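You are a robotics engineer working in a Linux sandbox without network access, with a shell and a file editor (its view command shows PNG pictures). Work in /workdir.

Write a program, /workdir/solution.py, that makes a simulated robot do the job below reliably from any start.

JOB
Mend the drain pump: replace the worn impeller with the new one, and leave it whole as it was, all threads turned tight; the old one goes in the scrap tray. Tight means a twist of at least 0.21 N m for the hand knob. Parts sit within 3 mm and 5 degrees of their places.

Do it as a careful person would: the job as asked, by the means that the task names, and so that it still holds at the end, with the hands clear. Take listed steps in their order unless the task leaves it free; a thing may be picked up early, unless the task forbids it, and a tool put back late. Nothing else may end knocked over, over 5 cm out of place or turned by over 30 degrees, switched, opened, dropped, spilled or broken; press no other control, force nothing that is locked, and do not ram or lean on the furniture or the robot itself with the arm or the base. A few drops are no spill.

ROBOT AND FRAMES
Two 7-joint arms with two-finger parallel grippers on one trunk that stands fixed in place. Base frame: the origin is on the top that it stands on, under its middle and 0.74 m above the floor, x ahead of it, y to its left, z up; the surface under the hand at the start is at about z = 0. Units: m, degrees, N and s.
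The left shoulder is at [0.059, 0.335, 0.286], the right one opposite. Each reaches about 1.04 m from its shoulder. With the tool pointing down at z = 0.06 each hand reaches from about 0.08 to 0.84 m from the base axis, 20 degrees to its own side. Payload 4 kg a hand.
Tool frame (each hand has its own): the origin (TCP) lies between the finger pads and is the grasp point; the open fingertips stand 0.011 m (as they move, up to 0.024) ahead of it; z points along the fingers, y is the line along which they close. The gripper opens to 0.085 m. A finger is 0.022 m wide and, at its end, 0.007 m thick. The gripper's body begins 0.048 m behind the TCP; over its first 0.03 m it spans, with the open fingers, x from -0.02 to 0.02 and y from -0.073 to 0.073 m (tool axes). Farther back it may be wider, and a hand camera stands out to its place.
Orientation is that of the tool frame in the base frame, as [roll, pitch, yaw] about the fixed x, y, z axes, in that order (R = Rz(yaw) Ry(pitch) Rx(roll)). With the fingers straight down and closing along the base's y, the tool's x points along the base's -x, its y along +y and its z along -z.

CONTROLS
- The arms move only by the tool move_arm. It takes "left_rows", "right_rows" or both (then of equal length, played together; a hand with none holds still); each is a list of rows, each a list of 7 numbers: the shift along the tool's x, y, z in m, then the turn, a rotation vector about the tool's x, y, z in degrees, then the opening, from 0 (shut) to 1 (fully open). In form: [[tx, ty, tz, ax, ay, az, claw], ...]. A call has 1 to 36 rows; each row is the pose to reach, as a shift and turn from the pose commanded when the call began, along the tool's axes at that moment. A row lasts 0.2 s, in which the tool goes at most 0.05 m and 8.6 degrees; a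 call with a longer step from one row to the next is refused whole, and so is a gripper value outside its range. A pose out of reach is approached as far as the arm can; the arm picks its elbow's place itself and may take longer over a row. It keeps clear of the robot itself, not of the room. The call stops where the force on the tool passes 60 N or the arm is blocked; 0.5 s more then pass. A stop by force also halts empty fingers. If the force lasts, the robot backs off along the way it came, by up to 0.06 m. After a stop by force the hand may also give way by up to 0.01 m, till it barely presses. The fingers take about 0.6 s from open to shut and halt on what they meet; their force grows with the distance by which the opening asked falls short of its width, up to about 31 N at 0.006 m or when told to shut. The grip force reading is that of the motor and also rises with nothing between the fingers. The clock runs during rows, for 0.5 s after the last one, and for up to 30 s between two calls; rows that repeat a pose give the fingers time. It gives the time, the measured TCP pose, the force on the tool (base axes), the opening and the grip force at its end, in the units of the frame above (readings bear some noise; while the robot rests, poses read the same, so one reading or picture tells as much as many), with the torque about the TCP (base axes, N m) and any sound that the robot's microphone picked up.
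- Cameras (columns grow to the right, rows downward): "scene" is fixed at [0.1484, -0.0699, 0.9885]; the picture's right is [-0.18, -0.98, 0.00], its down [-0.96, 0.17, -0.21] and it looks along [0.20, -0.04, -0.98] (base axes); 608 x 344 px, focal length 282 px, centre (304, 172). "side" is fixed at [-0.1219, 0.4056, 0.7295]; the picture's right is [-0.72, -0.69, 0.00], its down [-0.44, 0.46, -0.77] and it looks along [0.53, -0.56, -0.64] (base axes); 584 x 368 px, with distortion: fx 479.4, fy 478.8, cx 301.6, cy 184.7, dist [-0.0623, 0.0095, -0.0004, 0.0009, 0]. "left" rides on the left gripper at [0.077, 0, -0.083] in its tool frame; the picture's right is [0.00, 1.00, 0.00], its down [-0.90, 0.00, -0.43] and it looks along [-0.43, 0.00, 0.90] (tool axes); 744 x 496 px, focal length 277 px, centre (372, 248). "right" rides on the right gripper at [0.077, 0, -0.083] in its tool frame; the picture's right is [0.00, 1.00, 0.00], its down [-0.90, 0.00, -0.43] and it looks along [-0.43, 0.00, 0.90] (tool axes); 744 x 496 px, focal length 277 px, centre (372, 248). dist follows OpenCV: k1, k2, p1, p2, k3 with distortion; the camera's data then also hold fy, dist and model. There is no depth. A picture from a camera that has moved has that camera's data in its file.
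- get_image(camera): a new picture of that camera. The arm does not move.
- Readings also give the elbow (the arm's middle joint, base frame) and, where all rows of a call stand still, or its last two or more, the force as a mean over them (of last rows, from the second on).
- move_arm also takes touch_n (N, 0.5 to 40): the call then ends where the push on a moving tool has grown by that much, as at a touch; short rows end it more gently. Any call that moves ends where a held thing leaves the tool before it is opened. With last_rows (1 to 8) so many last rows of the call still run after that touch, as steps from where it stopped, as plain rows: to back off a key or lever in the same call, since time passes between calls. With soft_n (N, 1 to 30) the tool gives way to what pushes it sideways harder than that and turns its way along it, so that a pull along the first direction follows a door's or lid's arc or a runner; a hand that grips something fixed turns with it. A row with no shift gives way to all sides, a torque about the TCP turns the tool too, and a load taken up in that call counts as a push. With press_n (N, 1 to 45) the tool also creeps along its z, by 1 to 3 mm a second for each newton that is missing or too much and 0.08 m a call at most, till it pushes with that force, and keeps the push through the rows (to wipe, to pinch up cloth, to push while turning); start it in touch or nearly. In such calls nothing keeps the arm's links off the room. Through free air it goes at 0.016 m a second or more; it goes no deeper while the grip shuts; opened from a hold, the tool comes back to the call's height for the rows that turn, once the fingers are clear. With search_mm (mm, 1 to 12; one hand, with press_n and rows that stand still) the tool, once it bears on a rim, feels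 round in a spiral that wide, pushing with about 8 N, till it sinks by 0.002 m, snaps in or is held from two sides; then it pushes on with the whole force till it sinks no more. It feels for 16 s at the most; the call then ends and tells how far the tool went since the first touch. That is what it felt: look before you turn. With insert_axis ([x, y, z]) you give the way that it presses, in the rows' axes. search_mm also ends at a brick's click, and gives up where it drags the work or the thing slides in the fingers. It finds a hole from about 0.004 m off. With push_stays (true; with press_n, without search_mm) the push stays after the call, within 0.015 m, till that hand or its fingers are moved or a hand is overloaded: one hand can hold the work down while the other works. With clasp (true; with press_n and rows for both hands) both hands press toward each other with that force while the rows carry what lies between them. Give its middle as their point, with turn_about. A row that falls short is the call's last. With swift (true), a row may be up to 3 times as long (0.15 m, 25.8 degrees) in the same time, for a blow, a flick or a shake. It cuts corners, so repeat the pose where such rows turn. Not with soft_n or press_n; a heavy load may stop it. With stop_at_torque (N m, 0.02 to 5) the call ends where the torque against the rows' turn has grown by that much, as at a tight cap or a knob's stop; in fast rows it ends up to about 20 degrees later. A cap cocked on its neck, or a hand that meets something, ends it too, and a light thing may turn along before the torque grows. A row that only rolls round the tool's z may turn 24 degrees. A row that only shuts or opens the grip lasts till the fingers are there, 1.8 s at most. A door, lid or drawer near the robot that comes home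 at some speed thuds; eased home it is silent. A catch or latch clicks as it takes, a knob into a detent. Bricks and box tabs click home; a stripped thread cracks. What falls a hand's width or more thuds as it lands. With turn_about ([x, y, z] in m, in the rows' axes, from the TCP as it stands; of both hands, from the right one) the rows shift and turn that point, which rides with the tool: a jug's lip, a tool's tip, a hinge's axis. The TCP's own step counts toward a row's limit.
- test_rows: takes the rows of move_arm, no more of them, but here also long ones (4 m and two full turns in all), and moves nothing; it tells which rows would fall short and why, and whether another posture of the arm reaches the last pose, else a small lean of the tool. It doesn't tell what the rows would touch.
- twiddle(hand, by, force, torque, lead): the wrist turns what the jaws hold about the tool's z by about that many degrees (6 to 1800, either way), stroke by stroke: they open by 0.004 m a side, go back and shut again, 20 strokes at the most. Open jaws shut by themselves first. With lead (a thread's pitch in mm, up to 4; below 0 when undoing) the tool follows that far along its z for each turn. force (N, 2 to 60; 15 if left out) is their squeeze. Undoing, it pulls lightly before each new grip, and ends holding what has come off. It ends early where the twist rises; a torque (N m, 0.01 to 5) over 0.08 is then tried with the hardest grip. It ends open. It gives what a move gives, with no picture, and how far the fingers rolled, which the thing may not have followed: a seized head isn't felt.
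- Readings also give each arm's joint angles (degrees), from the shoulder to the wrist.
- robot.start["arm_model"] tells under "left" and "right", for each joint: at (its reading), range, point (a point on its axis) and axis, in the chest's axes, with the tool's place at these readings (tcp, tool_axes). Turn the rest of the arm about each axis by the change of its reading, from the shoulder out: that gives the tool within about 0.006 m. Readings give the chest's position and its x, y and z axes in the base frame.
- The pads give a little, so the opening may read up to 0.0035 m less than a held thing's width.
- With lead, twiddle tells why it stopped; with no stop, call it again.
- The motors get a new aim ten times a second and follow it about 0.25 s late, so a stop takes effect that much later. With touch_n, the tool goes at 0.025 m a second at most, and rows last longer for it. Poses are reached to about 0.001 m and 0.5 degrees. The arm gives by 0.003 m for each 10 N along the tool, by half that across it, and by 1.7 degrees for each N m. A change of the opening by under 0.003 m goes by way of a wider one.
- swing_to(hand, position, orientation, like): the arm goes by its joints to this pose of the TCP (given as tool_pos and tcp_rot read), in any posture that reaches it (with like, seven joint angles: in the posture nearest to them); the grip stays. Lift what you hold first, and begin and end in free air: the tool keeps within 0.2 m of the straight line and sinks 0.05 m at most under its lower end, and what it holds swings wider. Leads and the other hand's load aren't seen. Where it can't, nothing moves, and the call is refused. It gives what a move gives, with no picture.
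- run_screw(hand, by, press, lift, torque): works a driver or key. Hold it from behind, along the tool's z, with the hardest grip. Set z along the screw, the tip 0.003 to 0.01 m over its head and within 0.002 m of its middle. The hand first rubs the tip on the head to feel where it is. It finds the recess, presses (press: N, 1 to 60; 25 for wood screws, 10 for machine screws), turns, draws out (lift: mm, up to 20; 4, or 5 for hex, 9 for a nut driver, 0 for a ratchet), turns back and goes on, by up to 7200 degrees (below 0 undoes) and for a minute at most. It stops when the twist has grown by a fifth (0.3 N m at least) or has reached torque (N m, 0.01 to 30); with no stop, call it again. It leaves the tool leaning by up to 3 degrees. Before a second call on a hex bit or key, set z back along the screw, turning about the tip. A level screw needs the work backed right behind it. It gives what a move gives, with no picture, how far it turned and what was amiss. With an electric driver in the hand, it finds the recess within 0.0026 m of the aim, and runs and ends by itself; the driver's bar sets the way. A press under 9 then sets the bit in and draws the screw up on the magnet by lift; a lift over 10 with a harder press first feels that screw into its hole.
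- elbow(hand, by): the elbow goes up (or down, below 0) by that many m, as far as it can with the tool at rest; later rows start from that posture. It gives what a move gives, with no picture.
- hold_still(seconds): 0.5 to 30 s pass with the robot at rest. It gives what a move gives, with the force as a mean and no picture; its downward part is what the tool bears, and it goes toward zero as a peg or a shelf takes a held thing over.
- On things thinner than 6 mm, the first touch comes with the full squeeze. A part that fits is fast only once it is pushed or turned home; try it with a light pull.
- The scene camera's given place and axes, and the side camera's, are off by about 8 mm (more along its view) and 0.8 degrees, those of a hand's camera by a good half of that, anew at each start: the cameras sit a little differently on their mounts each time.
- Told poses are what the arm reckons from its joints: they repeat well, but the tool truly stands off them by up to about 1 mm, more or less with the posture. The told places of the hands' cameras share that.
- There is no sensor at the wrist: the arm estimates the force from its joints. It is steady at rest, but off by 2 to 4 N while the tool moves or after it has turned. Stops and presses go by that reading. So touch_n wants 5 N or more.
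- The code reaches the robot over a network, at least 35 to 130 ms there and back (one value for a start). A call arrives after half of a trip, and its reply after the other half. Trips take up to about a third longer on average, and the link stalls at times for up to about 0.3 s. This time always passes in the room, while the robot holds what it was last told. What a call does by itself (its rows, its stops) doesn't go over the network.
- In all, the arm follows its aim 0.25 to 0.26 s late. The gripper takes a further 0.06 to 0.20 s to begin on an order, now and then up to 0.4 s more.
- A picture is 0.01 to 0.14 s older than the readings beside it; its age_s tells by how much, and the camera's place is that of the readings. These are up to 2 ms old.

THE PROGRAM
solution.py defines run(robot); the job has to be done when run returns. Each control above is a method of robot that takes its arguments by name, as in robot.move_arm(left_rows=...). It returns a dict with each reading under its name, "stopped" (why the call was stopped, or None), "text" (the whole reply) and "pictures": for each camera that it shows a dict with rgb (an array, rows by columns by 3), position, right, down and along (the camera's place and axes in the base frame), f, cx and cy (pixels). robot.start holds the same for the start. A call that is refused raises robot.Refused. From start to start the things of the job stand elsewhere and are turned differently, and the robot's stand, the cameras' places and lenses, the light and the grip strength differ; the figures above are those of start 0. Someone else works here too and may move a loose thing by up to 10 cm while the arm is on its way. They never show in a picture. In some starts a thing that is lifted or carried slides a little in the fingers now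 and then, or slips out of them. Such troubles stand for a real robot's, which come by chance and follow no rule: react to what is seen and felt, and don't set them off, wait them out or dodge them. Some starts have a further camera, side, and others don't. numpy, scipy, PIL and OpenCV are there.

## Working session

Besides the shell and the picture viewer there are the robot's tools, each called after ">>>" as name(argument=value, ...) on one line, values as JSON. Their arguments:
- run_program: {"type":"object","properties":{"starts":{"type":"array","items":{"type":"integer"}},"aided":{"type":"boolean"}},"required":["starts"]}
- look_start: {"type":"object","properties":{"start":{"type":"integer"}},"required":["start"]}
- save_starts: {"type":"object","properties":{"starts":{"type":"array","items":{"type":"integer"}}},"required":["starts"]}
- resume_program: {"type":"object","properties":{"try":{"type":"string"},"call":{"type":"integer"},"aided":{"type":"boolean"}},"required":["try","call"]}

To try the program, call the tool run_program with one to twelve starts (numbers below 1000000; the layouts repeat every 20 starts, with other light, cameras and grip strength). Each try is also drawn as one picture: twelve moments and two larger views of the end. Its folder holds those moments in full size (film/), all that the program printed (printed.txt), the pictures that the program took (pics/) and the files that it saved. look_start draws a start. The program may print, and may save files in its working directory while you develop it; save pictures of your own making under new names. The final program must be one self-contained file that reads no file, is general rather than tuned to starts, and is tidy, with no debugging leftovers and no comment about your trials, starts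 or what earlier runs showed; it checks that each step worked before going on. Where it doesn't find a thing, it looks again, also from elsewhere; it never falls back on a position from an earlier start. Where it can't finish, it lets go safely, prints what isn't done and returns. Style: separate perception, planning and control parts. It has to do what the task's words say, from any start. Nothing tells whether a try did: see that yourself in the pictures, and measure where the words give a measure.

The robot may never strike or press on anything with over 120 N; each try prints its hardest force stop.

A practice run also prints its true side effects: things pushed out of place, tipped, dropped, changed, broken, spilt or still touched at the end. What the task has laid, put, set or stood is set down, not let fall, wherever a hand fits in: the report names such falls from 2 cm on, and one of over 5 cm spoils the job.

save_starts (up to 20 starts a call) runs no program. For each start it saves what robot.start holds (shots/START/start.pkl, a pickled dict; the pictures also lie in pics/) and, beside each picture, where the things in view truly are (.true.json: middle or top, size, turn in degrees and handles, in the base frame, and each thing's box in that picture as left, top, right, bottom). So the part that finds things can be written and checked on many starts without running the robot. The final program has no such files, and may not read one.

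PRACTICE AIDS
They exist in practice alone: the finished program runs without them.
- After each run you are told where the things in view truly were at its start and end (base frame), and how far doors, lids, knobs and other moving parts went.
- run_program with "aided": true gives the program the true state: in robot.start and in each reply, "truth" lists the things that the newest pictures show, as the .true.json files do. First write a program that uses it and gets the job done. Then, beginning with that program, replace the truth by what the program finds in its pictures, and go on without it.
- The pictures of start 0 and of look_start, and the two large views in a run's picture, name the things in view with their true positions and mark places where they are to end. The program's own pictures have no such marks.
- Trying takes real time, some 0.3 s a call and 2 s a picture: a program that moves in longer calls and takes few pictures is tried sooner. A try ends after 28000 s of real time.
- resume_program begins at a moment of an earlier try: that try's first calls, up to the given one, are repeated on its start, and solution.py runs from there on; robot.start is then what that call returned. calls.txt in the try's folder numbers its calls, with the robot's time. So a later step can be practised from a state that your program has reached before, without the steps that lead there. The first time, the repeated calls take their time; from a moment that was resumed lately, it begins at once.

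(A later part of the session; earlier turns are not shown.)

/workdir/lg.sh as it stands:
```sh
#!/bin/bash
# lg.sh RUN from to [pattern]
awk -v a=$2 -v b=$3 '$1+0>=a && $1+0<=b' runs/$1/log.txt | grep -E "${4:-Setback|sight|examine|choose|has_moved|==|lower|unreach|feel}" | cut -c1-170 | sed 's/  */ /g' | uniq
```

>>> run_program(starts=[15,17,22,23,24,27,1,3,5,8,20,13], aided=true)

```text
start 15: the program ran to its end; ended at 1660 s after 862 calls; force stops 0; side effects: bomba scrap was pushed out of place; picture: runs/022_start15/film.png
truly, at the start (base frame, m): new impeller middle [0.318, 0.018, 0.014], turned 116.0 degrees; pump housing middle [0.311, 0.2, 0.094], turned -90.0 degrees; clamp plate middle [0.325, 0.2, 0.108], turned -90.0 degrees; hand knob middle [0.325, 0.246, 0.116], turned -90.0 degrees; hand knob middle [0.325, 0.154, 0.116], turned -90.0 degrees; bomba scrap top [0.189, -0.036, 0.004], turned 168.0 degrees; leaflet middle [0.592, 0.211, 0.133], turned -93.0 degrees; scrap tray middle [0.189, -0.036, 0.012], turned 168.0 degrees
truly, at the end (base frame, m): new impeller middle [0.325, 0.2, 0.078], turned 90.0 degrees; pump housing middle [0.311, 0.2, 0.094], turned -90.0 degrees; clamp plate middle [0.325, 0.201, 0.108], turned -90.0 degrees; hand knob middle [0.325, 0.246, 0.116], turned 28.0 degrees; hand knob middle [0.325, 0.154, 0.116], turned 57.0 degrees; worn impeller middle [0.417, -0.026, 0.018], turned -98.0 degrees; bomba scrap top [0.416, -0.027, 0.004], turned 172.0 degrees; scrap tray middle [0.416, -0.027, 0.012], turned 172.0 degrees
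 332.0 Setback: dropped on purpose
 400.0 Setback: the hand knob has moved
 487.5 Setback: dropped on purpose
 667.1 Setback: the clamp plate came down on something
1094.7 Setback: dropped on purpose
1660.0 The pump is mended.

start 17: the program ran to its end; ended at 1721 s after 869 calls; force stops 0; side effects: none; picture: runs/022_start17/film.png
truly, at the start (base frame, m): new impeller middle [0.399, 0.13, 0.014], turned 95.0 degrees; pump housing middle [0.311, 0.0, 0.094], turned -90.0 degrees; clamp plate middle [0.325, 0.0, 0.108], turned -90.0 degrees; hand knob middle [0.325, 0.046, 0.116], turned -90.0 degrees; hand knob middle [0.325, -0.046, 0.116], turned -90.0 degrees; bomba scrap top [0.371, -0.149, 0.004], turned 68.0 degrees; leaflet middle [0.592, -0.098, 0.133], turned -89.0 degrees; scrap tray middle [0.371, -0.149, 0.012], turned 68.0 degrees
truly, at the end (base frame, m): new impeller middle [0.325, 0.001, 0.078], turned 90.0 degrees; pump housing middle [0.311, 0.0, 0.094], turned -90.0 degrees; clamp plate middle [0.325, 0.001, 0.108], turned -91.0 degrees; hand knob middle [0.325, -0.046, 0.116], turned -104.0 degrees; hand knob middle [0.325, 0.046, 0.116], turned 51.0 degrees; worn impeller middle [0.371, -0.147, 0.018], turned -82.0 degrees; bomba scrap top [0.371, -0.149, 0.004], turned 68.0 degrees; scrap tray middle [0.371, -0.149, 0.012], turned 68.0 degrees; leaflet middle [0.593, -0.098, 0.133], turned -89.0 degrees
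 338.0 Setback: dropped on purpose
 546.0 Setback: dropped on purpose
 843.9 Setback: dropped on purpose
 916.7 Setback: the hand knob has moved
1307.0 Setback: the hand knob has moved
1720.7 The pump is mended.

start 22: the program ran to its end; ended at 1141 s after 613 calls; force stops 0; side effects: none; picture: runs/022_start22/film.png
truly, at the start (base frame, m): new impeller middle [0.19, 0.168, 0.014], turned 56.0 degrees; pump housing middle [0.261, 0.05, 0.094], turned -90.0 degrees; clamp plate middle [0.275, 0.05, 0.108], turned -90.0 degrees; hand knob middle [0.275, 0.096, 0.116], turned -90.0 degrees; hand knob middle [0.275, 0.004, 0.116], turned -90.0 degrees; bomba scrap top [0.327, -0.159, 0.004], turned -91.0 degrees; leaflet middle [0.517, -0.029, 0.133], turned -94.0 degrees; scrap tray middle [0.327, -0.159, 0.012], turned -91.0 degrees
truly, at the end (base frame, m): new impeller middle [0.275, 0.05, 0.078], turned 91.0 degrees; pump housing middle [0.261, 0.05, 0.094], turned -90.0 degrees; clamp plate middle [0.275, 0.05, 0.108], turned -90.0 degrees; hand knob middle [0.275, 0.096, 0.116], turned 98.0 degrees; hand knob middle [0.032, 0.073, 0.015], turned -137.0 degrees; worn impeller middle [0.327, -0.16, 0.018], turned -91.0 degrees; bomba scrap top [0.327, -0.159, 0.004], turned -91.0 degrees; leaflet middle [0.517, -0.029, 0.133], turned -94.0 degrees; scrap tray middle [0.327, -0.159, 0.012], turned -91.0 degrees
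 425.1 Setback: dropped on purpose
 799.1 Setback: dropped on purpose
 876.3 Setback: dropped on purpose
1008.4 Setback: the hand can't get at the hand knob
1070.2 Setback: the hand can't get at the hand knob
1128.1 Setback: the hand can't get at the hand knob
1141.0 Not done: start hand knob 2 on its stud; run hand knob 2 down; turn both hand knobs tight; check the finished work

start 23: the program ran to its end; ended at 1637 s after 761 calls; force stops 0; side effects: none; picture: runs/022_start23/film.png
truly, at the start (base frame, m): new impeller middle [0.229, -0.178, 0.014], turned 99.0 degrees; pump housing middle [0.311, 0.0, 0.094], turned -90.0 degrees; clamp plate middle [0.325, 0.0, 0.108], turned -90.0 degrees; hand knob middle [0.325, 0.046, 0.116], turned -90.0 degrees; hand knob middle [0.325, -0.046, 0.116], turned -90.0 degrees; bomba scrap top [0.395, -0.29, 0.004], turned -90.0 degrees; leaflet middle [0.54, 0.045, 0.133], turned -82.0 degrees; scrap tray middle [0.395, -0.29, 0.012], turned -90.0 degrees
truly, at the end (base frame, m): new impeller middle [0.325, 0.0, 0.078], turned 80.0 degrees; pump housing middle [0.311, 0.0, 0.094], turned -90.0 degrees; clamp plate middle [0.326, 0.0, 0.108], turned -90.0 degrees; hand knob middle [0.325, 0.046, 0.116], turned 45.0 degrees; hand knob middle [0.325, -0.046, 0.116], turned 20.0 degrees; worn impeller middle [0.396, -0.292, 0.018], turned -119.0 degrees; bomba scrap top [0.395, -0.293, 0.004], turned -90.0 degrees; leaflet middle [0.54, 0.045, 0.133], turned -82.0 degrees; scrap tray middle [0.395, -0.293, 0.012], turned -90.0 degrees
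 393.3 Setback: dropped on purpose
 512.1 Setback: the pump housing has moved
 872.5 Setback: dropped on purpose
 969.6 Setback: the part has slipped out of the fingers
1079.7 Setback: dropped on purpose
1637.2 The pump is mended.

start 24: the program ran to its end; ended at 579 s after 271 calls; force stops 0; side effects: none; picture: runs/022_start24/film.png
truly, at the start (base frame, m): new impeller middle [0.42, 0.091, 0.014], turned 167.0 degrees; pump housing middle [0.311, 0.05, 0.094], turned -90.0 degrees; clamp plate middle [0.325, 0.05, 0.108], turned -90.0 degrees; hand knob middle [0.325, 0.096, 0.116], turned -90.0 degrees; hand knob middle [0.325, 0.004, 0.116], turned -90.0 degrees; worn impeller middle [0.325, 0.05, 0.078], turned -90.0 degrees; bomba scrap top [0.389, -0.093, 0.004], turned 151.0 degrees; leaflet middle [0.602, 0.091, 0.133], turned -92.0 degrees; scrap tray middle [0.389, -0.093, 0.012], turned 151.0 degrees
truly, at the end (base frame, m): new impeller middle [0.42, 0.091, 0.014], turned 167.0 degrees; pump housing middle [0.311, 0.05, 0.094], turned -90.0 degrees; clamp plate middle [0.325, 0.05, 0.108], turned -90.0 degrees; hand knob middle [0.067, 0.031, 0.013], turned -32.0 degrees; hand knob middle [0.325, 0.004, 0.116], turned -90.0 degrees; worn impeller middle [0.325, 0.05, 0.078], turned -90.0 degrees; bomba scrap top [0.389, -0.093, 0.004], turned 151.0 degrees; scrap tray middle [0.389, -0.093, 0.012], turned 151.0 degrees; leaflet middle [0.602, 0.091, 0.133], turned -92.0 degrees
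 189.4 Setback: dropped on purpose
 254.1 Setback: the arm fell short of its aim
 371.5 Setback: the arm fell short of its aim
 486.7 Setback: the hand knob has moved
 570.2 Setback: the hand knob has moved
 579.0 Not done: take off hand knob 1; take off hand knob 2; take off the clamp plate; take off the pump housing; put the worn impeller in the scrap tray; fit the new impeller; fit the pump housing; fit the clamp plate; start hand knob 1 on its stud; run hand knob 1 down; start hand knob 2 on its stud; run hand knob 2 down; turn both hand knobs tight; check the finished work

start 27: the program ran to its end; ended at 974 s after 515 calls; force stops 0; side effects: none; picture: runs/022_start27/film.png
truly, at the start (base frame, m): new impeller middle [0.214, 0.091, 0.014], turned 125.0 degrees; pump housing middle [0.311, 0.1, 0.094], turned -90.0 degrees; clamp plate middle [0.325, 0.1, 0.108], turned -90.0 degrees; hand knob middle [0.325, 0.146, 0.116], turned -90.0 degrees; hand knob middle [0.325, 0.054, 0.116], turned -90.0 degrees; bomba scrap top [0.395, -0.19, 0.004], turned -90.0 degrees; leaflet middle [0.599, 0.102, 0.133], turned -94.0 degrees; scrap tray middle [0.395, -0.19, 0.012], turned -90.0 degrees
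truly, at the end (base frame, m): new impeller middle [0.325, 0.101, 0.078], turned 90.0 degrees; pump housing middle [0.311, 0.1, 0.094], turned -90.0 degrees; clamp plate middle [0.325, 0.1, 0.108], turned -90.0 degrees; hand knob middle [0.325, 0.146, 0.116], turned -13.0 degrees; hand knob middle [0.325, 0.054, 0.116], turned 60.0 degrees; worn impeller middle [0.395, -0.19, 0.018], turned -90.0 degrees; bomba scrap top [0.395, -0.19, 0.004], turned -90.0 degrees; scrap tray middle [0.395, -0.19, 0.012], turned -90.0 degrees; leaflet middle [0.599, 0.102, 0.133], turned -94.0 degrees
 466.9 Setback: dropped on purpose
 974.2 The pump is mended.

start 1: the program ran to its end; ended at 1141 s after 535 calls; force stops 0; side effects: none; picture: runs/022_start1/film.png
truly, at the start (base frame, m): new impeller middle [0.157, -0.036, 0.014], turned 21.0 degrees; pump housing middle [0.311, 0.1, 0.094], turned -90.0 degrees; clamp plate middle [0.325, 0.1, 0.108], turned -90.0 degrees; hand knob middle [0.325, 0.146, 0.116], turned -90.0 degrees; hand knob middle [0.325, 0.054, 0.116], turned -90.0 degrees; bomba scrap top [0.395, -0.19, 0.004], turned -90.0 degrees; leaflet middle [0.516, 0.133, 0.133], turned -77.0 degrees; scrap tray middle [0.395, -0.19, 0.012], turned -90.0 degrees
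truly, at the end (base frame, m): new impeller middle [0.325, 0.1, 0.078], turned 0.0 degrees; pump housing middle [0.24, 0.29, 0.038], turned 26.0 degrees; clamp plate middle [0.272, -0.069, 0.008], turned -90.0 degrees; hand knob middle [0.229, 0.151, 0.013], turned 25.0 degrees; hand knob middle [0.23, 0.05, 0.013], turned 55.0 degrees; worn impeller middle [0.395, -0.19, 0.018], turned -90.0 degrees; bomba scrap top [0.395, -0.19, 0.004], turned -90.0 degrees; leaflet middle [0.516, 0.133, 0.133], turned -77.0 degrees; scrap tray middle [0.395, -0.19, 0.012], turned -90.0 degrees
 516.4 Setback: dropped on purpose
 696.4 Setback: the pump housing is nowhere to be seen
 941.5 Setback: nothing bears the pump housing
 974.5 Setback: nothing bears the pump housing
 996.8 Setback: nothing bears the pump housing
1019.0 Setback: nothing bears the pump housing
1042.0 Setback: nothing bears the pump housing
1065.8 Setback: nothing bears the pump housing
1089.5 Setback: nothing bears the pump housing
1113.0 Setback: nothing bears the pump housing
1130.0 Setback: the arm fell short of its aim
1132.7 Setback: the arm fell short of its aim
1135.5 Setback: the arm fell short of its aim
1138.2 Setback: the arm fell short of its aim
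1141.2 Setback: the arm fell short of its aim
1141.2 Not done: fit the pump housing; fit the clamp plate; start hand knob 1 on its stud; run hand knob 1 down; start hand knob 2 on its stud; run hand knob 2 down; turn both hand knobs tight; check the finished work

start 3: the program ran to its end; ended at 1255 s after 636 calls; force stops 0; side effects: none; picture: runs/022_start3/film.png
truly, at the start (base frame, m): new impeller middle [0.229, -0.178, 0.014], turned 99.0 degrees; pump housing middle [0.311, 0.0, 0.094], turned -90.0 degrees; clamp plate middle [0.325, 0.0, 0.108], turned -90.0 degrees; hand knob middle [0.325, 0.046, 0.116], turned -90.0 degrees; hand knob middle [0.325, -0.046, 0.116], turned -90.0 degrees; worn impeller middle [0.325, 0.0, 0.078], turned -90.0 degrees; bomba scrap top [0.395, -0.29, 0.004], turned -90.0 degrees; leaflet middle [0.54, 0.045, 0.133], turned -82.0 degrees; scrap tray middle [0.395, -0.29, 0.012], turned -90.0 degrees
truly, at the end (base frame, m): new impeller middle [0.325, 0.0, 0.078], turned 90.0 degrees; pump housing middle [0.311, 0.0, 0.094], turned -90.0 degrees; clamp plate middle [0.325, 0.0, 0.108], turned -90.0 degrees; hand knob middle [0.325, 0.046, 0.116], turned 54.0 degrees; hand knob middle [0.325, -0.046, 0.116], turned 19.0 degrees; worn impeller middle [0.395, -0.29, 0.018], turned 139.0 degrees; bomba scrap top [0.395, -0.29, 0.004], turned -90.0 degrees; leaflet middle [0.54, 0.045, 0.133], turned -82.0 degrees; scrap tray middle [0.395, -0.29, 0.012], turned -90.0 degrees
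 186.9 Setback: dropped on purpose
 474.2 Setback: dropped on purpose
 791.1 Setback: dropped on purpose
1255.3 The pump is mended.

start 5: the program ran to its end; ended at 981 s after 413 calls; force stops 0; side effects: none; picture: runs/022_start5/film.png
truly, at the start (base frame, m): new impeller middle [0.207, 0.273, 0.014], turned -177.0 degrees; pump housing middle [0.211, 0.15, 0.094], turned -90.0 degrees; clamp plate middle [0.225, 0.15, 0.108], turned -90.0 degrees; hand knob middle [0.225, 0.196, 0.116], turned -90.0 degrees; hand knob middle [0.225, 0.104, 0.116], turned -90.0 degrees; bomba scrap top [0.295, -0.14, 0.004], turned -90.0 degrees; leaflet middle [0.472, 0.176, 0.133], turned -101.0 degrees; scrap tray middle [0.295, -0.14, 0.012], turned -90.0 degrees
truly, at the end (base frame, m): new impeller middle [0.207, 0.273, 0.014], turned -177.0 degrees; pump housing middle [0.211, 0.151, 0.094], turned -90.0 degrees; clamp plate middle [0.473, -0.226, 0.008], turned 93.0 degrees; hand knob middle [0.28, 0.032, 0.013], turned -66.0 degrees; hand knob middle [0.215, -0.021, 0.015], turned 151.0 degrees; bomba scrap top [0.287, -0.13, 0.004], turned -90.0 degrees; scrap tray middle [0.287, -0.13, 0.012], turned -90.0 degrees; leaflet middle [0.472, 0.176, 0.133], turned -101.0 degrees
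 367.9 Setback: dropped on purpose
 476.7 Setback: dropped on purpose
 575.2 Setback: the fingers met something on the way to the clamp plate
 668.6 Setback: the fingers met something on the way to the clamp plate
 782.1 Setback: the arm was stopped: stopped in row 26 (right hand): the arm was blocked (hand on something outside); the commanded pose is now the measured one
 980.6 Not done: take off the clamp plate; take off the pump housing; put the worn impeller in the scrap tray; fit the new impeller; fit the pump housing; fit the clamp plate; start hand knob 1 on its stud; run hand knob 1 down; start hand knob 2 on its stud; run hand knob 2 down; turn both hand knobs tight; check the finished work

start 8: the program ran to its end; ended at 1439 s after 762 calls; force stops 0; side effects: none; picture: runs/022_start8/film.png
truly, at the start (base frame, m): new impeller middle [0.412, -0.019, 0.014], turned 37.0 degrees; pump housing middle [0.311, 0.15, 0.094], turned -90.0 degrees; clamp plate middle [0.325, 0.15, 0.108], turned -90.0 degrees; hand knob middle [0.325, 0.196, 0.116], turned -90.0 degrees; hand knob middle [0.325, 0.104, 0.116], turned -90.0 degrees; worn impeller middle [0.325, 0.15, 0.078], turned -90.0 degrees; bomba scrap top [0.395, -0.14, 0.004], turned -90.0 degrees; leaflet middle [0.499, 0.248, 0.133], turned -89.0 degrees; scrap tray middle [0.395, -0.14, 0.012], turned -90.0 degrees
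truly, at the end (base frame, m): new impeller middle [0.325, 0.15, 0.078], turned 90.0 degrees; pump housing middle [0.311, 0.15, 0.094], turned -90.0 degrees; clamp plate middle [0.325, 0.151, 0.108], turned -90.0 degrees; hand knob middle [0.325, 0.196, 0.116], turned -47.0 degrees; hand knob middle [0.325, 0.104, 0.116], turned -73.0 degrees; worn impeller middle [0.397, -0.14, 0.018], turned 150.0 degrees; bomba scrap top [0.395, -0.14, 0.004], turned -90.0 degrees; scrap tray middle [0.395, -0.14, 0.012], turned -90.0 degrees; leaflet middle [0.499, 0.248, 0.133], turned -89.0 degrees
 416.2 Setback: dropped on purpose
 794.9 Setback: dropped on purpose
 977.6 Setback: dropped on purpose
1439.1 The pump is mended.

start 20: the program ran to its end; ended at 977 s after 501 calls; force stops 0; side effects: none; picture: runs/022_start20/film.png
truly, at the start (base frame, m): new impeller middle [0.231, 0.039, 0.014], turned -157.0 degrees; pump housing middle [0.311, 0.0, 0.094], turned -90.0 degrees; clamp plate middle [0.325, 0.0, 0.108], turned -90.0 degrees; hand knob middle [0.325, 0.046, 0.116], turned -90.0 degrees; hand knob middle [0.325, -0.046, 0.116], turned -90.0 degrees; worn impeller middle [0.325, 0.0, 0.078], turned -90.0 degrees; bomba scrap top [0.383, -0.173, 0.004], turned 22.0 degrees; leaflet middle [0.588, -0.029, 0.133], turned -89.0 degrees; scrap tray middle [0.383, -0.173, 0.012], turned 22.0 degrees
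truly, at the end (base frame, m): new impeller middle [0.325, 0.001, 0.078], turned 179.0 degrees; pump housing middle [0.311, 0.0, 0.094], turned -90.0 degrees; clamp plate middle [0.325, 0.0, 0.108], turned -90.0 degrees; hand knob middle [0.325, 0.046, 0.116], turned 52.0 degrees; hand knob middle [0.325, -0.046, 0.116], turned 20.0 degrees; worn impeller middle [0.383, -0.174, 0.018], turned -98.0 degrees; bomba scrap top [0.383, -0.173, 0.004], turned 22.0 degrees; scrap tray middle [0.383, -0.173, 0.012], turned 22.0 degrees; leaflet middle [0.588, -0.029, 0.133], turned -89.0 degrees
 403.7 Setback: dropped on purpose
 976.6 The pump is mended.

start 13: the program ran to its end; ended at 1732 s after 803 calls; force stops 0; side effects: none; picture: runs/022_start13/film.png
truly, at the start (base frame, m): new impeller middle [0.271, -0.124, 0.014], turned 113.0 degrees; pump housing middle [0.311, 0.05, 0.094], turned -90.0 degrees; clamp plate middle [0.325, 0.05, 0.108], turned -90.0 degrees; hand knob middle [0.325, 0.096, 0.116], turned -90.0 degrees; hand knob middle [0.325, 0.004, 0.116], turned -90.0 degrees; worn impeller middle [0.325, 0.05, 0.078], turned -90.0 degrees; bomba scrap top [0.375, -0.162, 0.004], turned 3.0 degrees; scrap tray middle [0.375, -0.162, 0.012], turned 3.0 degrees; leaflet middle [0.573, 0.104, 0.133], turned -87.0 degrees
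truly, at the end (base frame, m): new impeller middle [0.325, 0.05, 0.078], turned 91.0 degrees; pump housing middle [0.311, 0.051, 0.094], turned -90.0 degrees; clamp plate middle [0.325, 0.051, 0.108], turned -90.0 degrees; hand knob middle [0.325, 0.096, 0.116], turned 18.0 degrees; hand knob middle [0.325, 0.004, 0.116], turned 24.0 degrees; worn impeller middle [0.376, -0.163, 0.018], turned -87.0 degrees; bomba scrap top [0.375, -0.162, 0.004], turned 3.0 degrees; scrap tray middle [0.375, -0.162, 0.012], turned 3.0 degrees; leaflet middle [0.573, 0.104, 0.133], turned -87.0 degrees
 390.9 Setback: dropped on purpose
 726.9 Setback: the pump housing can't be put in its place with this grasp
 744.4 Setback: dropped on purpose
1089.6 Setback: dropped on purpose
1731.5 The pump is mended.
```

```bash
cd /workdir; ./lg.sh 022_start15 480 720 'Setback|sight|choose|has_moved|==|feel|grip|reach|gives' | cut -c1-150 | head -60
```

```text
 487.5 Setback: dropped on purpose
 488.4 grip 1 [397.3 43. 78.1] [179.8, 42.1, 167.8] F [0.1, 1.3, 0.7] op 0.0468 q [96, 49, 36, 110, 36, 27, 64]
 517.2 sight hand knob True (372.0 82.8 0.0 y47.4 t0) err(-6.0 0.8 10.0 y-15) tilt 60 a0.45 pic 26 0.9s
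 545.6 sight_fallen hand knob True (388.5 80.8 8.0 y27.6 t60) err(10.5 -1.2 18.0 y-34) tilt 60 a0.77 pic 29 9.0s
 545.6 == take off hand knob 2
 545.6 choose None pic 29 0.0s
 545.6 choose (373.3 77.8 33.2 y-16.0 t162) pic 29 0.3s
 561.2 reach 7 [373.6 77.9 33.2] [164.2, 8.5, 161.7] F [-0.1, 1.2, 2.0] op 0.0397 q [51, 41, -4, 111, 29, 12, 82]
 561.2 has_moved hand knob False err(10.5 -1.2 18.0 y-34) tilt 60 a0.72 pic 30 0.1s
 562.6 grip 1 [373.5 77.9 33.5] [164.1, 8.5, 161.7] F [0.0, 1.0, 1.8] op 0.0301 q [51, 41, -4, 111, 29, 12, 82]
 563.9 feel 4 [373.5 78.2 49.3] [164.1, 8.5, 161.7] F [-0.6, -0.9, 0.7] op 0.0301 q [50, 39, -6, 111, 28, 14, 82]
 563.9 choose (403.7 45.1 25.4 y-76.0 t130) pic 30 0.1s
 574.1 feel 21 [403.7 45.7 36. ] [179.9, -50.2, 104.0] F [1.5, 0.6, 1.6] op 0.0301 q [-12, 69, -51, 109, -14, 14, 105] stopped in row 15 (right hand):
 575.1 gives 2 [403.8 46. 35.1] [180.0, -50.2, 103.9] F [1.5, 0.7, 4.3] op 0.0301 q [-12, 69, -51, 109, -14, 14, 105]
 576.4 feel 8 [403.9 45.9 34.5] [179.9, -50.2, 103.9] F [-0.8, -0.2, 1.7] op 0.0301 q [-12, 69, -51, 109, -14, 14, 105] stopped in row 4 (right hand):
 577.3 gives 2 [404. 46.3 34. ] [180.0, -50.2, 103.9] F [-0.3, 0.1, 4.6] op 0.0301 q [-12, 70, -51, 109, -14, 14, 105]
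 578.1 gives 1 [404.1 45.4 34.3] [180.0, -50.2, 103.9] F [0.2, -0.8, 2.1] op 0.0301 q [-12, 69, -51, 109, -14, 14, 105]
 578.1 sight_load hand knob (400.3 60.8 9.5 y-4.1 t0) err(0.3 -0.2 0.5 y-0) tilt 1 a0.86 pic 31 0.3s
 579.7 grip 1 [404.1 45.6 34.2] [179.9, -50.2, 104.0] F [0.3, -0.3, 0.7] op 0.0387 q [-12, 69, -51, 109, -14, 14, 105]
 609.8 sight hand knob True (400.2 61.0 0.0 y66.5 t0) err(0.2 -0.0 0.0 y-1) tilt 0 a0.83 pic 34 0.3s
 632.7 sight_fallen hand knob True (401.1 60.8 0.0 y67.7 t0) err(1.1 -0.2 0.0 y-0) tilt 0 a0.81 pic 37 8.6s
 632.7 == take off the clamp plate
 632.7 choose (324.9 200.1 123.3 y-89.9 t180) pic 37 0.1s
 646.5 sight clamp plate True (324.9 200.1 99.8 y0.1 t0) seated err(-0.1 0.1 -0.2 y0) tilt 0 a0.80 pic 38 0.4s
 646.5 choose (324.9 200.1 123.3 y-89.9 t180) pic 38 0.0s
 650.2 reach 7 [324.3 200. 123. ] [-179.9, -0.1, 90.4] F [0.0, -1.6, 1.5] op 0.0583 q [63, 47, -1, 69, 0, 64, 27]
 651.9 grip 1 [324.2 200. 123.1] [-179.9, -0.1, 90.4] F [0.0, -1.2, 1.3] op 0.044 q [63, 47, -1, 69, 0, 64, 27]
 654.7 feel 11 [324.1 200.4 163.3] [-179.9, -0.1, 90.4] F [-2.8, -0.3, -4.0] op 0.044 q [63, 45, -1, 65, 0, 69, 27]
 654.7 choose (380.0 -90.0 23.5 y-89.9 t180) pic 38 0.2s
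 665.4 feel 21 [380. -89.4 46.8] [-179.9, -0.1, 90.4] F [-0.6, 1.2, 2.2] op 0.044 q [35, 36, -3, 115, 3, 30, 51] stopped in row 8 (right hand): the fo
 666.3 gives 2 [380.1 -89.3 46.7] [-180.0, -0.2, 90.4] F [-0.1, 0.3, 6.0] op 0.044 q [35, 36, -3, 115, 3, 30, 51]
 667.1 gives 1 [380.2 -89.2 46.8] [-179.9, -0.1, 90.4] F [0.5, 1.4, 1.5] op 0.044 q [35, 36, -3, 115, 3, 30, 51]
 667.1 sight_load clamp plate (380.3 -89.4 24.2 y0.2 t0) err(0.3 -0.4 0.2 y0) tilt 0 a0.82 pic 39 0.4s
 667.1 Setback: the clamp plate came down on something
 674.4 feel 31 [379.9 -89.8 200. ] [-179.8, -0.1, 90.4] F [-0.8, -0.6, -1.2] op 0.044 q [33, 19, -5, 104, 2, 57, 52]
 674.4 sight scrap tray True (416.9 -26.6 0.0 y82.8 t0) err(0.9 0.4 0.0 y1) tilt 0 a0.66 pic 40 2.5s
 674.4 sight new impeller True (317.5 17.8 0.0 y25.9 t0) err(-0.5 -0.2 0.0 y-0) tilt 0 a0.70 pic 40 0.3s
 674.4 sight hand knob False (229.3 150.4 0.0 y55.2 t0) err(0.3 0.4 0.0 y0) tilt 0 pic 40 0.4s
 674.4 sight hand knob True (400.1 61.0 0.0 y66.8 t0) err(0.1 -0.0 0.0 y-1) tilt 0 a0.87 pic 40 0.1s
 674.4 choose (359.8 -179.7 22.6 y-89.9 t180) pic 40 0.1s
 688.6 feel 21 [ 360.1 -178.6 22.8] [-179.9, -0.2, 90.4] F [-0.4, -0.4, 1.1] op 0.044 q [24, 35, -3, 127, 6, 18, 58] stopped in row 20 (right hand): t
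 689.5 gives 2 [ 360.6 -178.3 22.8] [-180.0, -0.2, 90.4] F [-0.6, -0.7, 7.9] op 0.044 q [24, 35, -3, 127, 6, 18, 58]
 690.3 gives 1 [ 359.9 -179.1 22.8] [-179.9, -0.2, 90.4] F [0.2, -0.9, 1.3] op 0.044 q [24, 35, -3, 127, 6, 18, 58]
 690.3 sight_load clamp plate (360.0 -179.0 0.4 y0.2 t0) err(-0.0 -0.0 0.4 y0) tilt 0 a0.84 pic 41 0.4s
 691.9 grip 1 [ 359.9 -179.1 22.8] [-179.9, -0.2, 90.4] F [-0.1, -1.2, 0.1] op 0.0583 q [24, 35, -3, 127, 6, 18, 58]
 693.3 sight clamp plate True (360.0 -179.0 0.0 y0.2 t0) err(0.0 -0.0 0.0 y0) tilt 0 a0.82 pic 42 0.3s
```

```bash
cd /workdir && ./lg.sh 022_start1 510 1000 'Setback|sight|choose|has_moved|==|feel|grip|reach|gives' | cut -c1-170 | head -70; ./lg.sh 022_start1 1110 1142 'travel|grip|Setb'
```

```text
 510.5 feel 12 [261.2 259.6 114.7] [-179.9, 0.3, 179.7] F [-0.2, -0.8, -1.7] op 0.0241 q [59, 56, -30, 59, 26, 71, 94]
 510.5 choose (324.9 99.8 128.0 y-0.2 t180) pic 33 0.1s
 516.4 Setback: dropped on purpose
 517.4 grip 1 [293.4 179.5 208.5] [179.9, 0.0, 179.6] F [0.1, -0.2, 0.1] op 0.0408 q [49, 42, -32, 69, 21, 74, 100]
 547.7 sight pump housing False (292.8 179.6 0.0 y0.0 t0) err(-119.7 3.2 10.0 y11) tilt 156 pic 36 9.8s
 547.7 sight_fallen pump housing False (292.8 179.6 0.0 y0.0 t0) err(-119.7 3.2 10.0 y11) tilt 156 pic 36 100.4s
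 597.8 sight pump housing False (292.8 179.6 0.0 y0.0 t0) err(-119.7 3.2 10.0 y11) tilt 156 pic 40 12.9s
 597.8 sight_fallen pump housing True (375.5 178.7 26.5 y14.7 t13) err(-37.1 2.3 36.5 y26) tilt 156 a0.45 pic 40 127.2s
 644.8 sight_fallen pump housing False (375.5 178.7 26.5 y14.7 t13) err(-37.1 2.3 36.5 y26) tilt 156 pic 43 72.3s
 696.4 sight pump housing False (375.5 178.7 26.5 y14.7 t13) err(-37.1 2.3 36.5 y26) tilt 156 pic 48 23.2s
 696.4 sight_fallen pump housing False (375.5 178.7 26.5 y14.7 t13) err(-37.1 2.3 36.5 y26) tilt 156 pic 48 142.8s
 696.4 Setback: the pump housing is nowhere to be seen
 752.2 sight pump housing False (375.5 178.7 26.5 y14.7 t13) err(-37.1 2.3 36.5 y26) tilt 156 pic 51 13.4s
 752.2 sight_fallen pump housing False (375.5 178.7 26.5 y14.7 t13) err(-37.1 2.3 36.5 y26) tilt 156 pic 51 103.1s
 802.8 sight pump housing True (377.7 168.9 25.3 y24.7 t0) err(-34.8 -7.5 35.3 y36) tilt 156 a0.45 pic 55 6.5s
 829.8 sight_fallen pump housing False (377.7 168.9 25.3 y24.7 t0) err(-34.8 -7.5 35.3 y36) tilt 156 pic 58 77.9s
 829.8 sight_fallen pump housing True (373.7 169.7 25.3 y17.4 t5) err(-38.9 -6.7 35.3 y28) tilt 156 a0.46 pic 58 129.3s
 881.5 sight_fallen pump housing True (378.0 169.4 71.1 y-142.0 t156) err(-34.6 -7.0 81.1 y-131) tilt 156 a0.72 pic 61 77.6s
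 881.5 == fit the pump housing
 881.5 choose None pic 61 0.0s
 881.5 choose (384.8 175.3 61.8 y23.5 t164) pic 61 0.9s
 917.4 reach 7 [384.5 175.3 61.6] [164.4, -1.4, -156.1] F [1.0, 0.7, 1.4] op 0.0724 q [25, 61, -51, 78, 38, 52, 127]
 917.4 has_moved pump housing False err(-34.6 -7.0 81.1 y-131) tilt 156 a0.80 pic 62 0.1s
 919.3 grip 1 [384.6 175.2 61.9] [164.4, -1.4, -156.2] F [1.1, 0.8, 2.4] op 0.0581 q [25, 61, -51, 78, 38, 52, 127]
 922.2 feel 12 [384.3 175. 107.2] [164.4, -1.4, -156.2] F [-1.9, -1.3, -1.1] op 0.0581 q [25, 58, -53, 76, 35, 57, 128]
 922.2 unreachable right hand would fall short: row 5, 6, 7 (row 5: the arm would meet the other arm; short by 0.054 m and 32.0 degrees; no clear posture reaches the l
 922.2 unreachable right hand would fall short: row 6, 7, 8, 9, 10 (row 6: the arm is stretched; short by 0.003 m and 3.0 degrees; no clear posture reaches the last po
 922.2 unreachable right hand would fall short: row 6, 7, 8 (row 6: joint 4, 6 at its end (1 is at the shoulder); short by 0.033 m and 25.0 degrees; no clear posture r
 922.2 unreachable right hand would fall short: row 6, 7, 8, 9, 10, 11, 12, 13 (row 6: joint 6 at its end (1 is at the shoulder); short by 0.01 m and 16.0 degrees; ano
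 922.2 choose None pic 62 0.3s
 922.2 unreachable right hand would fall short: row 8, 9, 10, 11, 12 (row 8: joint 6, 7 at its end (1 is at the shoulder); short by 0.024 m and 106.0 degrees; another 
 922.2 unreachable right hand would fall short: row 9, 10, 11, 12 (row 9: joint 6, 7 at its end (1 is at the shoulder); short by 0.02 m and 101.0 degrees; another post
 922.2 choose (412.5 -343.1 61.1 y-126.5 t130) pic 62 0.4s
 940.5 feel 21 [ 412.6 -343.8 55.8] [179.9, 49.9, 53.7] F [0.7, 0.2, 0.9] op 0.0581 q [22, 56, 3, 90, 24, 78, 20]
 941.5 gives 2 [ 412.7 -343.6 54.6] [179.9, 49.9, 53.7] F [1.0, 0.2, 0.5] op 0.0581 q [22, 57, 3, 90, 24, 78, 20]
 941.5 Setback: nothing bears the pump housing
 948.0 feel 30 [ 412.3 -343.2 201.1] [179.9, 49.9, 53.7] F [0.0, -0.6, -1.4] op 0.0581 q [21, 42, 3, 88, 24, 94, 27]
 948.0 sight scrap tray False (394.6 -190.4 0.0 y-0.1 t0) err(-0.4 -0.4 0.0 y-0) tilt 0 pic 63 2.2s
 948.0 sight worn impeller False (395.2 -190.7 4.0 y0.4 t0) pic 63 0.1s
 948.0 sight clamp plate False (271.8 -69.6 0.0 y-0.3 t0) err(-0.2 -0.6 0.0 y-0) tilt 0 pic 63 3.8s
 948.0 sight hand knob False (229.3 151.3 0.0 y24.5 t0) err(0.3 0.3 0.0 y-0) tilt 0 pic 63 0.3s
 948.0 sight hand knob False (230.7 49.9 0.0 y55.0 t0) err(0.7 -0.1 0.0 y0) tilt 0 pic 63 0.3s
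 948.0 unreachable right hand would fall short: row 7, 8, 9, 10, 11, 12 (row 7: joint 6 at its end (1 is at the shoulder); short by 0.025 m and 2.0 degrees; no clear p
 948.0 unreachable right hand would fall short: row 6, 7, 8, 9, 10, 11, 12 (row 6: joint 6 at its end (1 is at the shoulder); short by 0.024 m and 1.0 degrees; no clea
 948.0 unreachable right hand would fall short: row 6, 7, 8, 9, 10, 11, 12 (row 6: joint 6 at its end (1 is at the shoulder); short by 0.019 m and 1.0 degrees; no clea
 948.0 choose (266.9 267.5 61.1 y143.5 t130) pic 63 0.7s
 973.5 feel 21 [266.9 267.2 54.2] [179.7, 49.9, -36.8] F [0.3, -0.2, -2.4] op 0.0575 q [50, 64, 2, 70, -58, 68, -51]
 974.5 gives 2 [266.8 267.3 52. ] [179.8, 49.8, -36.7] F [-0.4, -0.5, -1.6] op 0.0575 q [50, 64, 2, 70, -58, 67, -51]
 974.5 Setback: nothing bears the pump housing
 981.0 feel 30 [266.7 267.3 199.8] [179.9, 49.8, -36.7] F [-1.4, 0.2, -0.4] op 0.0575 q [51, 51, 4, 67, -55, 77, -64]
 981.0 sight scrap tray False (394.6 -190.4 0.0 y-0.1 t0) pic 64 2.1s
 981.0 sight worn impeller False (395.2 -190.7 4.0 y0.4 t0) pic 64 0.1s
 981.0 sight clamp plate False (271.8 -69.6 0.0 y-0.3 t0) err(-0.2 -0.6 0.0 y-0) tilt 0 pic 64 3.8s
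 981.0 sight hand knob False (229.3 151.3 0.0 y24.5 t0) err(0.3 0.3 0.0 y-0) tilt 0 pic 64 0.3s
 981.0 sight hand knob False (230.7 49.9 0.0 y55.0 t0) err(0.7 -0.1 0.0 y0) tilt 0 pic 64 0.3s
 981.0 unreachable right hand would fall short: row 3, 4, 5, 6, 7 (row 3: joint 4, 6 at its end (1 is at the shoulder); short by 0.004 m and 16.0 degrees; no clear pos
 981.0 unreachable right hand would fall short: row 2, 3, 4, 5 (row 2: joint 4, 6 at its end (1 is at the shoulder); short by 0.004 m and 8.0 degrees; no clear posture
 981.0 unreachable right hand would fall short: row 3, 4, 5, 6, 7, 8 (row 3: joint 4, 6 at its end (1 is at the shoulder); short by 0.004 m and 10.0 degrees; no clear 
 981.0 choose (266.9 267.5 61.1 y143.5 t130) pic 64 0.2s
 995.9 feel 21 [266.6 267.5 54.6] [179.8, 49.8, -36.8] F [0.9, -1.7, -0.8] op 0.0575 q [50, 64, 3, 70, -58, 68, -51]
 996.8 gives 2 [266.5 267.2 52.1] [179.8, 49.8, -36.8] F [1.8, -0.4, -1.1] op 0.0575 q [50, 64, 3, 70, -58, 68, -51]
 996.8 Setback: nothing bears the pump housing
1113.0 Setback: nothing bears the pump housing
1115.8 travel 6 [266.6 267.5 106.2] [179.8, 49.8, -36.7] F [0.3, -0.2, -0.8] op 0.0575 q [51, 59, 4, 70, -57, 71, -55]
1124.6 grip 1 [266.5 267. 43.6] [179.8, 49.8, -36.8] F [0.2, -0.7, -0.4] op 0.0666 q [50, 65, 2, 70, -58, 67, -50]
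1126.3 travel 6 [266.3 267.5 200. ] [179.8, 49.8, -36.7] F [0.8, -0.7, 0.0] op 0.0666 q [51, 51, 4, 67, -55, 77, -64]
1127.2 travel 1 [266.3 267.5 199.7] [179.8, 49.8, -36.8] F [0.8, -0.6, 0.1] op 0.0666 q [51, 51, 4, 67, -55, 77, -64]
1130.0 travel 28 [273.7 191.9 230. ] [-179.9, 38.1, 14.5] F [1.3, -0.3, 1.7] op 0.0853 q [50, 67, -33, 23, 0, 117, -56]
1130.0 Setback: the arm fell short of its aim
1131.1 travel 3 [273.5 192. 230. ] [-179.9, 38.1, 14.5] F [0.9, -0.3, 1.5] op 0.0853 q [50, 67, -33, 23, 0, 117, -56]
1132.0 travel 1 [273.5 192. 230. ] [-179.9, 38.1, 14.5] F [0.6, -0.1, 1.5] op 0.0853 q [50, 67, -33, 23, 0, 117, -56]
1132.7 travel 22 [273.5 187.4 230.5] [-179.8, 37.1, 16.8] F [0.8, 0.3, 1.3] op 0.0853 q [50, 66, -33, 24, 1, 117, -54]
1132.7 Setback: the arm fell short of its aim
1133.9 travel 3 [273.3 187.5 230.5] [-179.8, 37.1, 16.8] F [0.7, 0.2, 1.4] op 0.0853 q [50, 66, -33, 24, 1, 117, -54]
1134.8 travel 1 [273.3 187.5 230.6] [-179.8, 37.1, 16.8] F [1.1, 0.5, 1.4] op 0.0853 q [50, 66, -33, 24, 1, 117, -54]
1135.5 travel 21 [272.2 182.9 232. ] [-179.5, 36.4, 19.5] F [1.0, 0.0, 0.9] op 0.0853 q [50, 66, -33, 25, 2, 117, -52]
1135.5 Setback: the arm fell short of its aim
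1136.6 travel 3 [272.1 183. 231.6] [-179.5, 36.5, 19.4] F [1.0, 0.1, 0.9] op 0.0853 q [50, 66, -33, 25, 2, 117, -52]
1137.5 travel 1 [272.1 183. 231.7] [-179.5, 36.5, 19.4] F [1.2, 0.2, 0.7] op 0.0853 q [50, 66, -33, 25, 2, 117, -52]
1138.2 travel 21 [272.6 178.1 233.7] [-178.7, 35.5, 22.4] F [0.4, 0.4, 2.2] op 0.0853 q [51, 64, -27, 27, -2, 117, -47]
1138.2 Setback: the arm fell short of its aim
1139.4 travel 3 [272.7 178. 233.8] [-178.8, 35.5, 22.3] F [0.9, 0.5, 2.1] op 0.0853 q [51, 64, -27, 27, -2, 117, -48]
1140.4 travel 1 [272.7 178. 233.8] [-178.8, 35.5, 22.3] F [0.6, 0.8, 1.8] op 0.0853 q [51, 64, -27, 27, -2, 117, -48]
1141.2 travel 21 [275.1 172.7 237. ] [-178.4, 34.1, 26.1] F [0.1, 0.3, 0.5] op 0.0853 q [52, 63, -22, 27, -4, 118, -42]
1141.2 Setback: the arm fell short of its aim
```

```bash
cd /workdir && ./lg.sh 022_start5 470 1000 'Setback|sight|choose|has_moved|==|feel|grip|reach|gives|stopped' | cut -c1-170 | head -70; cat runs/022_start5/printed.txt
```

```text
 476.7 Setback: dropped on purpose
 477.9 grip 1 [ 459.5 -172.3 98.2] [179.5, -45.4, 104.7] F [-4.3, -0.9, 0.7] op 0.0612 q [-35, 55, -46, 104, -11, 45, 114]
 512.8 sight clamp plate True (381.1 -115.4 0.0 y7.9 t0) err(-0.9 -2.4 0.0 y1) tilt 180 a0.45 pic 22 1.6s
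 538.5 sight_fallen clamp plate True (381.3 -113.5 16.4 y-173.1 t180) err(-0.7 -0.5 16.4 y-0) tilt 180 a0.84 pic 25 37.6s
 538.5 == take off the clamp plate
 538.5 choose None pic 25 0.0s
 538.5 choose (382.8 -126.8 21.7 y-83.1 t130) pic 25 0.5s
 575.2 reach 7 [ 385.4 -143.8 38.4] [179.5, -49.9, 97.3] F [0.4, -0.6, 2.5] op 0.0585 q [-29, 56, -30, 123, -52, 30, 157] stopped in row 4 (right hand): the force
 575.2 Setback: the fingers met something on the way to the clamp plate
 607.0 sight clamp plate True (381.2 -113.5 13.3 y6.9 t0) err(-0.8 -0.5 13.3 y-0) tilt 180 a0.64 pic 28 0.8s
 631.9 sight_fallen clamp plate True (381.2 -113.4 16.1 y-173.1 t180) err(-0.8 -0.4 16.1 y-0) tilt 180 a0.86 pic 31 35.5s
 631.9 == take off the clamp plate
 631.9 choose None pic 31 0.0s
 631.9 choose (382.8 -126.7 21.4 y-83.1 t130) pic 31 0.4s
 668.6 reach 7 [ 386.4 -143.6 37.4] [-179.5, -50.1, 96.7] F [1.4, -0.3, 2.0] op 0.0585 q [-17, 52, -13, 123, -64, 43, 168] stopped in row 4 (right hand): the forc
 668.6 Setback: the fingers met something on the way to the clamp plate
 700.5 sight clamp plate True (381.3 -113.5 12.8 y6.9 t0) err(-0.7 -0.5 12.8 y-0) tilt 180 a0.65 pic 34 0.8s
 728.3 sight_fallen clamp plate True (381.1 -113.5 16.1 y6.9 t179) err(-0.9 -0.5 16.1 y-0) tilt 180 a0.85 pic 37 38.6s
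 728.3 == take off the clamp plate
 728.3 choose None pic 37 0.0s
 728.3 choose (385.3 -148.7 21.5 y-83.1 t130) pic 37 0.4s
 765.5 reach 7 [ 385.5 -148.9 22. ] [179.1, -49.9, 97.7] F [-1.8, -0.6, 1.3] op 0.0585 q [-17, 55, -10, 123, -67, 43, 173]
 765.5 has_moved clamp plate False err(-0.9 -0.5 16.1 y-0) tilt 180 a0.92 pic 38 0.1s
 767.4 grip 1 [ 385. -148.7 22.9] [179.1, -50.0, 97.7] F [-2.2, -0.9, 3.3] op 0.044 q [-17, 54, -10, 123, -67, 43, 173]
 770.3 feel 11 [ 385.4 -148.5 61.8] [179.1, -49.9, 97.8] F [1.0, 0.4, -1.3] op 0.044 q [-16, 48, -10, 124, -64, 46, 166]
 770.3 unreachable right hand would fall short: row 10, 11 (row 10: joint 2, 6, 7 at its end (1 is at the shoulder); short by 0.003 m and 30.0 degrees; another posture
 770.3 choose (481.5 -175.3 97.0 y126.9 t130) pic 38 0.6s
 782.1 travel 28 [ 446.7 -162.7 149.8] [-179.6, 32.9, -26.2] F [3.8, -0.4, -1.5] op 0.044 q [29, 47, 35, 83, -37, 92, -12] the right wrist leant on something, up t
 782.1 Setback: the arm was stopped: stopped in row 26 (right hand): the arm was blocked (hand on something outside); the commanded pose is now the measured one
 784.9 feel 11 [ 446.4 -163.1 200.3] [-179.6, 32.9, -26.2] F [-0.2, -0.5, -3.0] op 0.044 q [29, 43, 36, 80, -35, 97, -15] hardest press of base, trunk or arm so fa
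 784.9 sight scrap tray True (288.3 -130.6 0.0 y90.3 t0) err(1.3 -0.6 0.0 y0) tilt 0 a0.42 pic 39 0.5s
 784.9 sight new impeller False (206.8 272.3 0.0 y3.9 t0) err(-0.2 -0.7 0.0 y1) tilt 0 pic 39 0.6s
 784.9 sight hand knob True (279.6 31.8 0.0 y8.5 t0) err(-0.4 -0.2 0.0 y2) tilt 0 a0.84 pic 39 0.1s
 784.9 sight hand knob True (287.7 24.7 0.0 y0.3 t0) err(7.7 -7.3 0.0 y-6) tilt 0 a0.56 pic 39 0.4s
 784.9 choose (471.2 -179.2 97.0 y93.6 t130) pic 39 0.1s
 796.8 feel 21 [ 470.8 -179.1 97.2] [-179.8, 50.1, -86.1] F [0.1, -0.8, 0.6] op 0.044 q [12, 50, 36, 110, -73, 83, -17] hardest press of base, trunk or arm so far
 797.8 gives 2 [ 470.9 -179.3 97. ] [-179.8, 50.3, -86.0] F [-0.6, -1.1, 4.0] op 0.044 q [12, 50, 36, 110, -73, 83, -17] hardest press of base, trunk or arm so fa
 798.5 gives 1 [ 470.9 -179.2 97.1] [-179.8, 50.2, -86.1] F [0.3, -0.1, 0.5] op 0.044 q [12, 50, 36, 110, -73, 83, -17] hardest press of base, trunk or arm so far
 798.5 sight_load clamp plate (470.1 -166.5 62.9 y5.7 t80) err(0.1 -8.5 62.9 y1) tilt 80 a0.95 pic 40 0.3s
 800.1 grip 1 [ 470.9 -179.2 97. ] [-179.8, 50.2, -86.1] F [0.2, 0.1, -0.3] op 0.0585 q [12, 50, 36, 110, -73, 83, -17] hardest press of base, trunk or arm so far
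 832.4 sight clamp plate True (473.6 -226.0 0.0 y3.4 t0) err(0.6 0.0 0.0 y0) tilt 0 a0.69 pic 43 1.2s
 856.6 sight_fallen clamp plate True (473.3 -225.9 0.0 y3.4 t0) err(0.3 0.1 0.0 y0) tilt 0 a0.76 pic 46 31.4s
 919.2 sight clamp plate True (473.4 -226.0 0.0 y3.4 t0) err(0.4 0.0 0.0 y0) tilt 0 a0.72 pic 49 0.5s
 944.8 sight_fallen clamp plate True (473.3 -226.1 0.0 y3.4 t0) err(0.3 -0.1 0.0 y0) tilt 0 a0.74 pic 52 31.8s
 367.9 Setback: dropped on purpose
 476.7 Setback: dropped on purpose
 575.2 Setback: the fingers met something on the way to the clamp plate
 668.6 Setback: the fingers met something on the way to the clamp plate
 782.1 Setback: the arm was stopped: stopped in row 26 (right hand): the arm was blocked (hand on something outside); the commanded pose is now the measured one
 980.6 Not done: take off the clamp plate; take off the pump housing; put the worn impeller in the scrap tray; fit the new impeller; fit the pump housing; fit the clamp plate; start hand knob 1 on its stud; run hand knob 1 down; start hand knob 2 on its stud; run hand knob 2 down; turn both hand knobs tight; check the finished work
```

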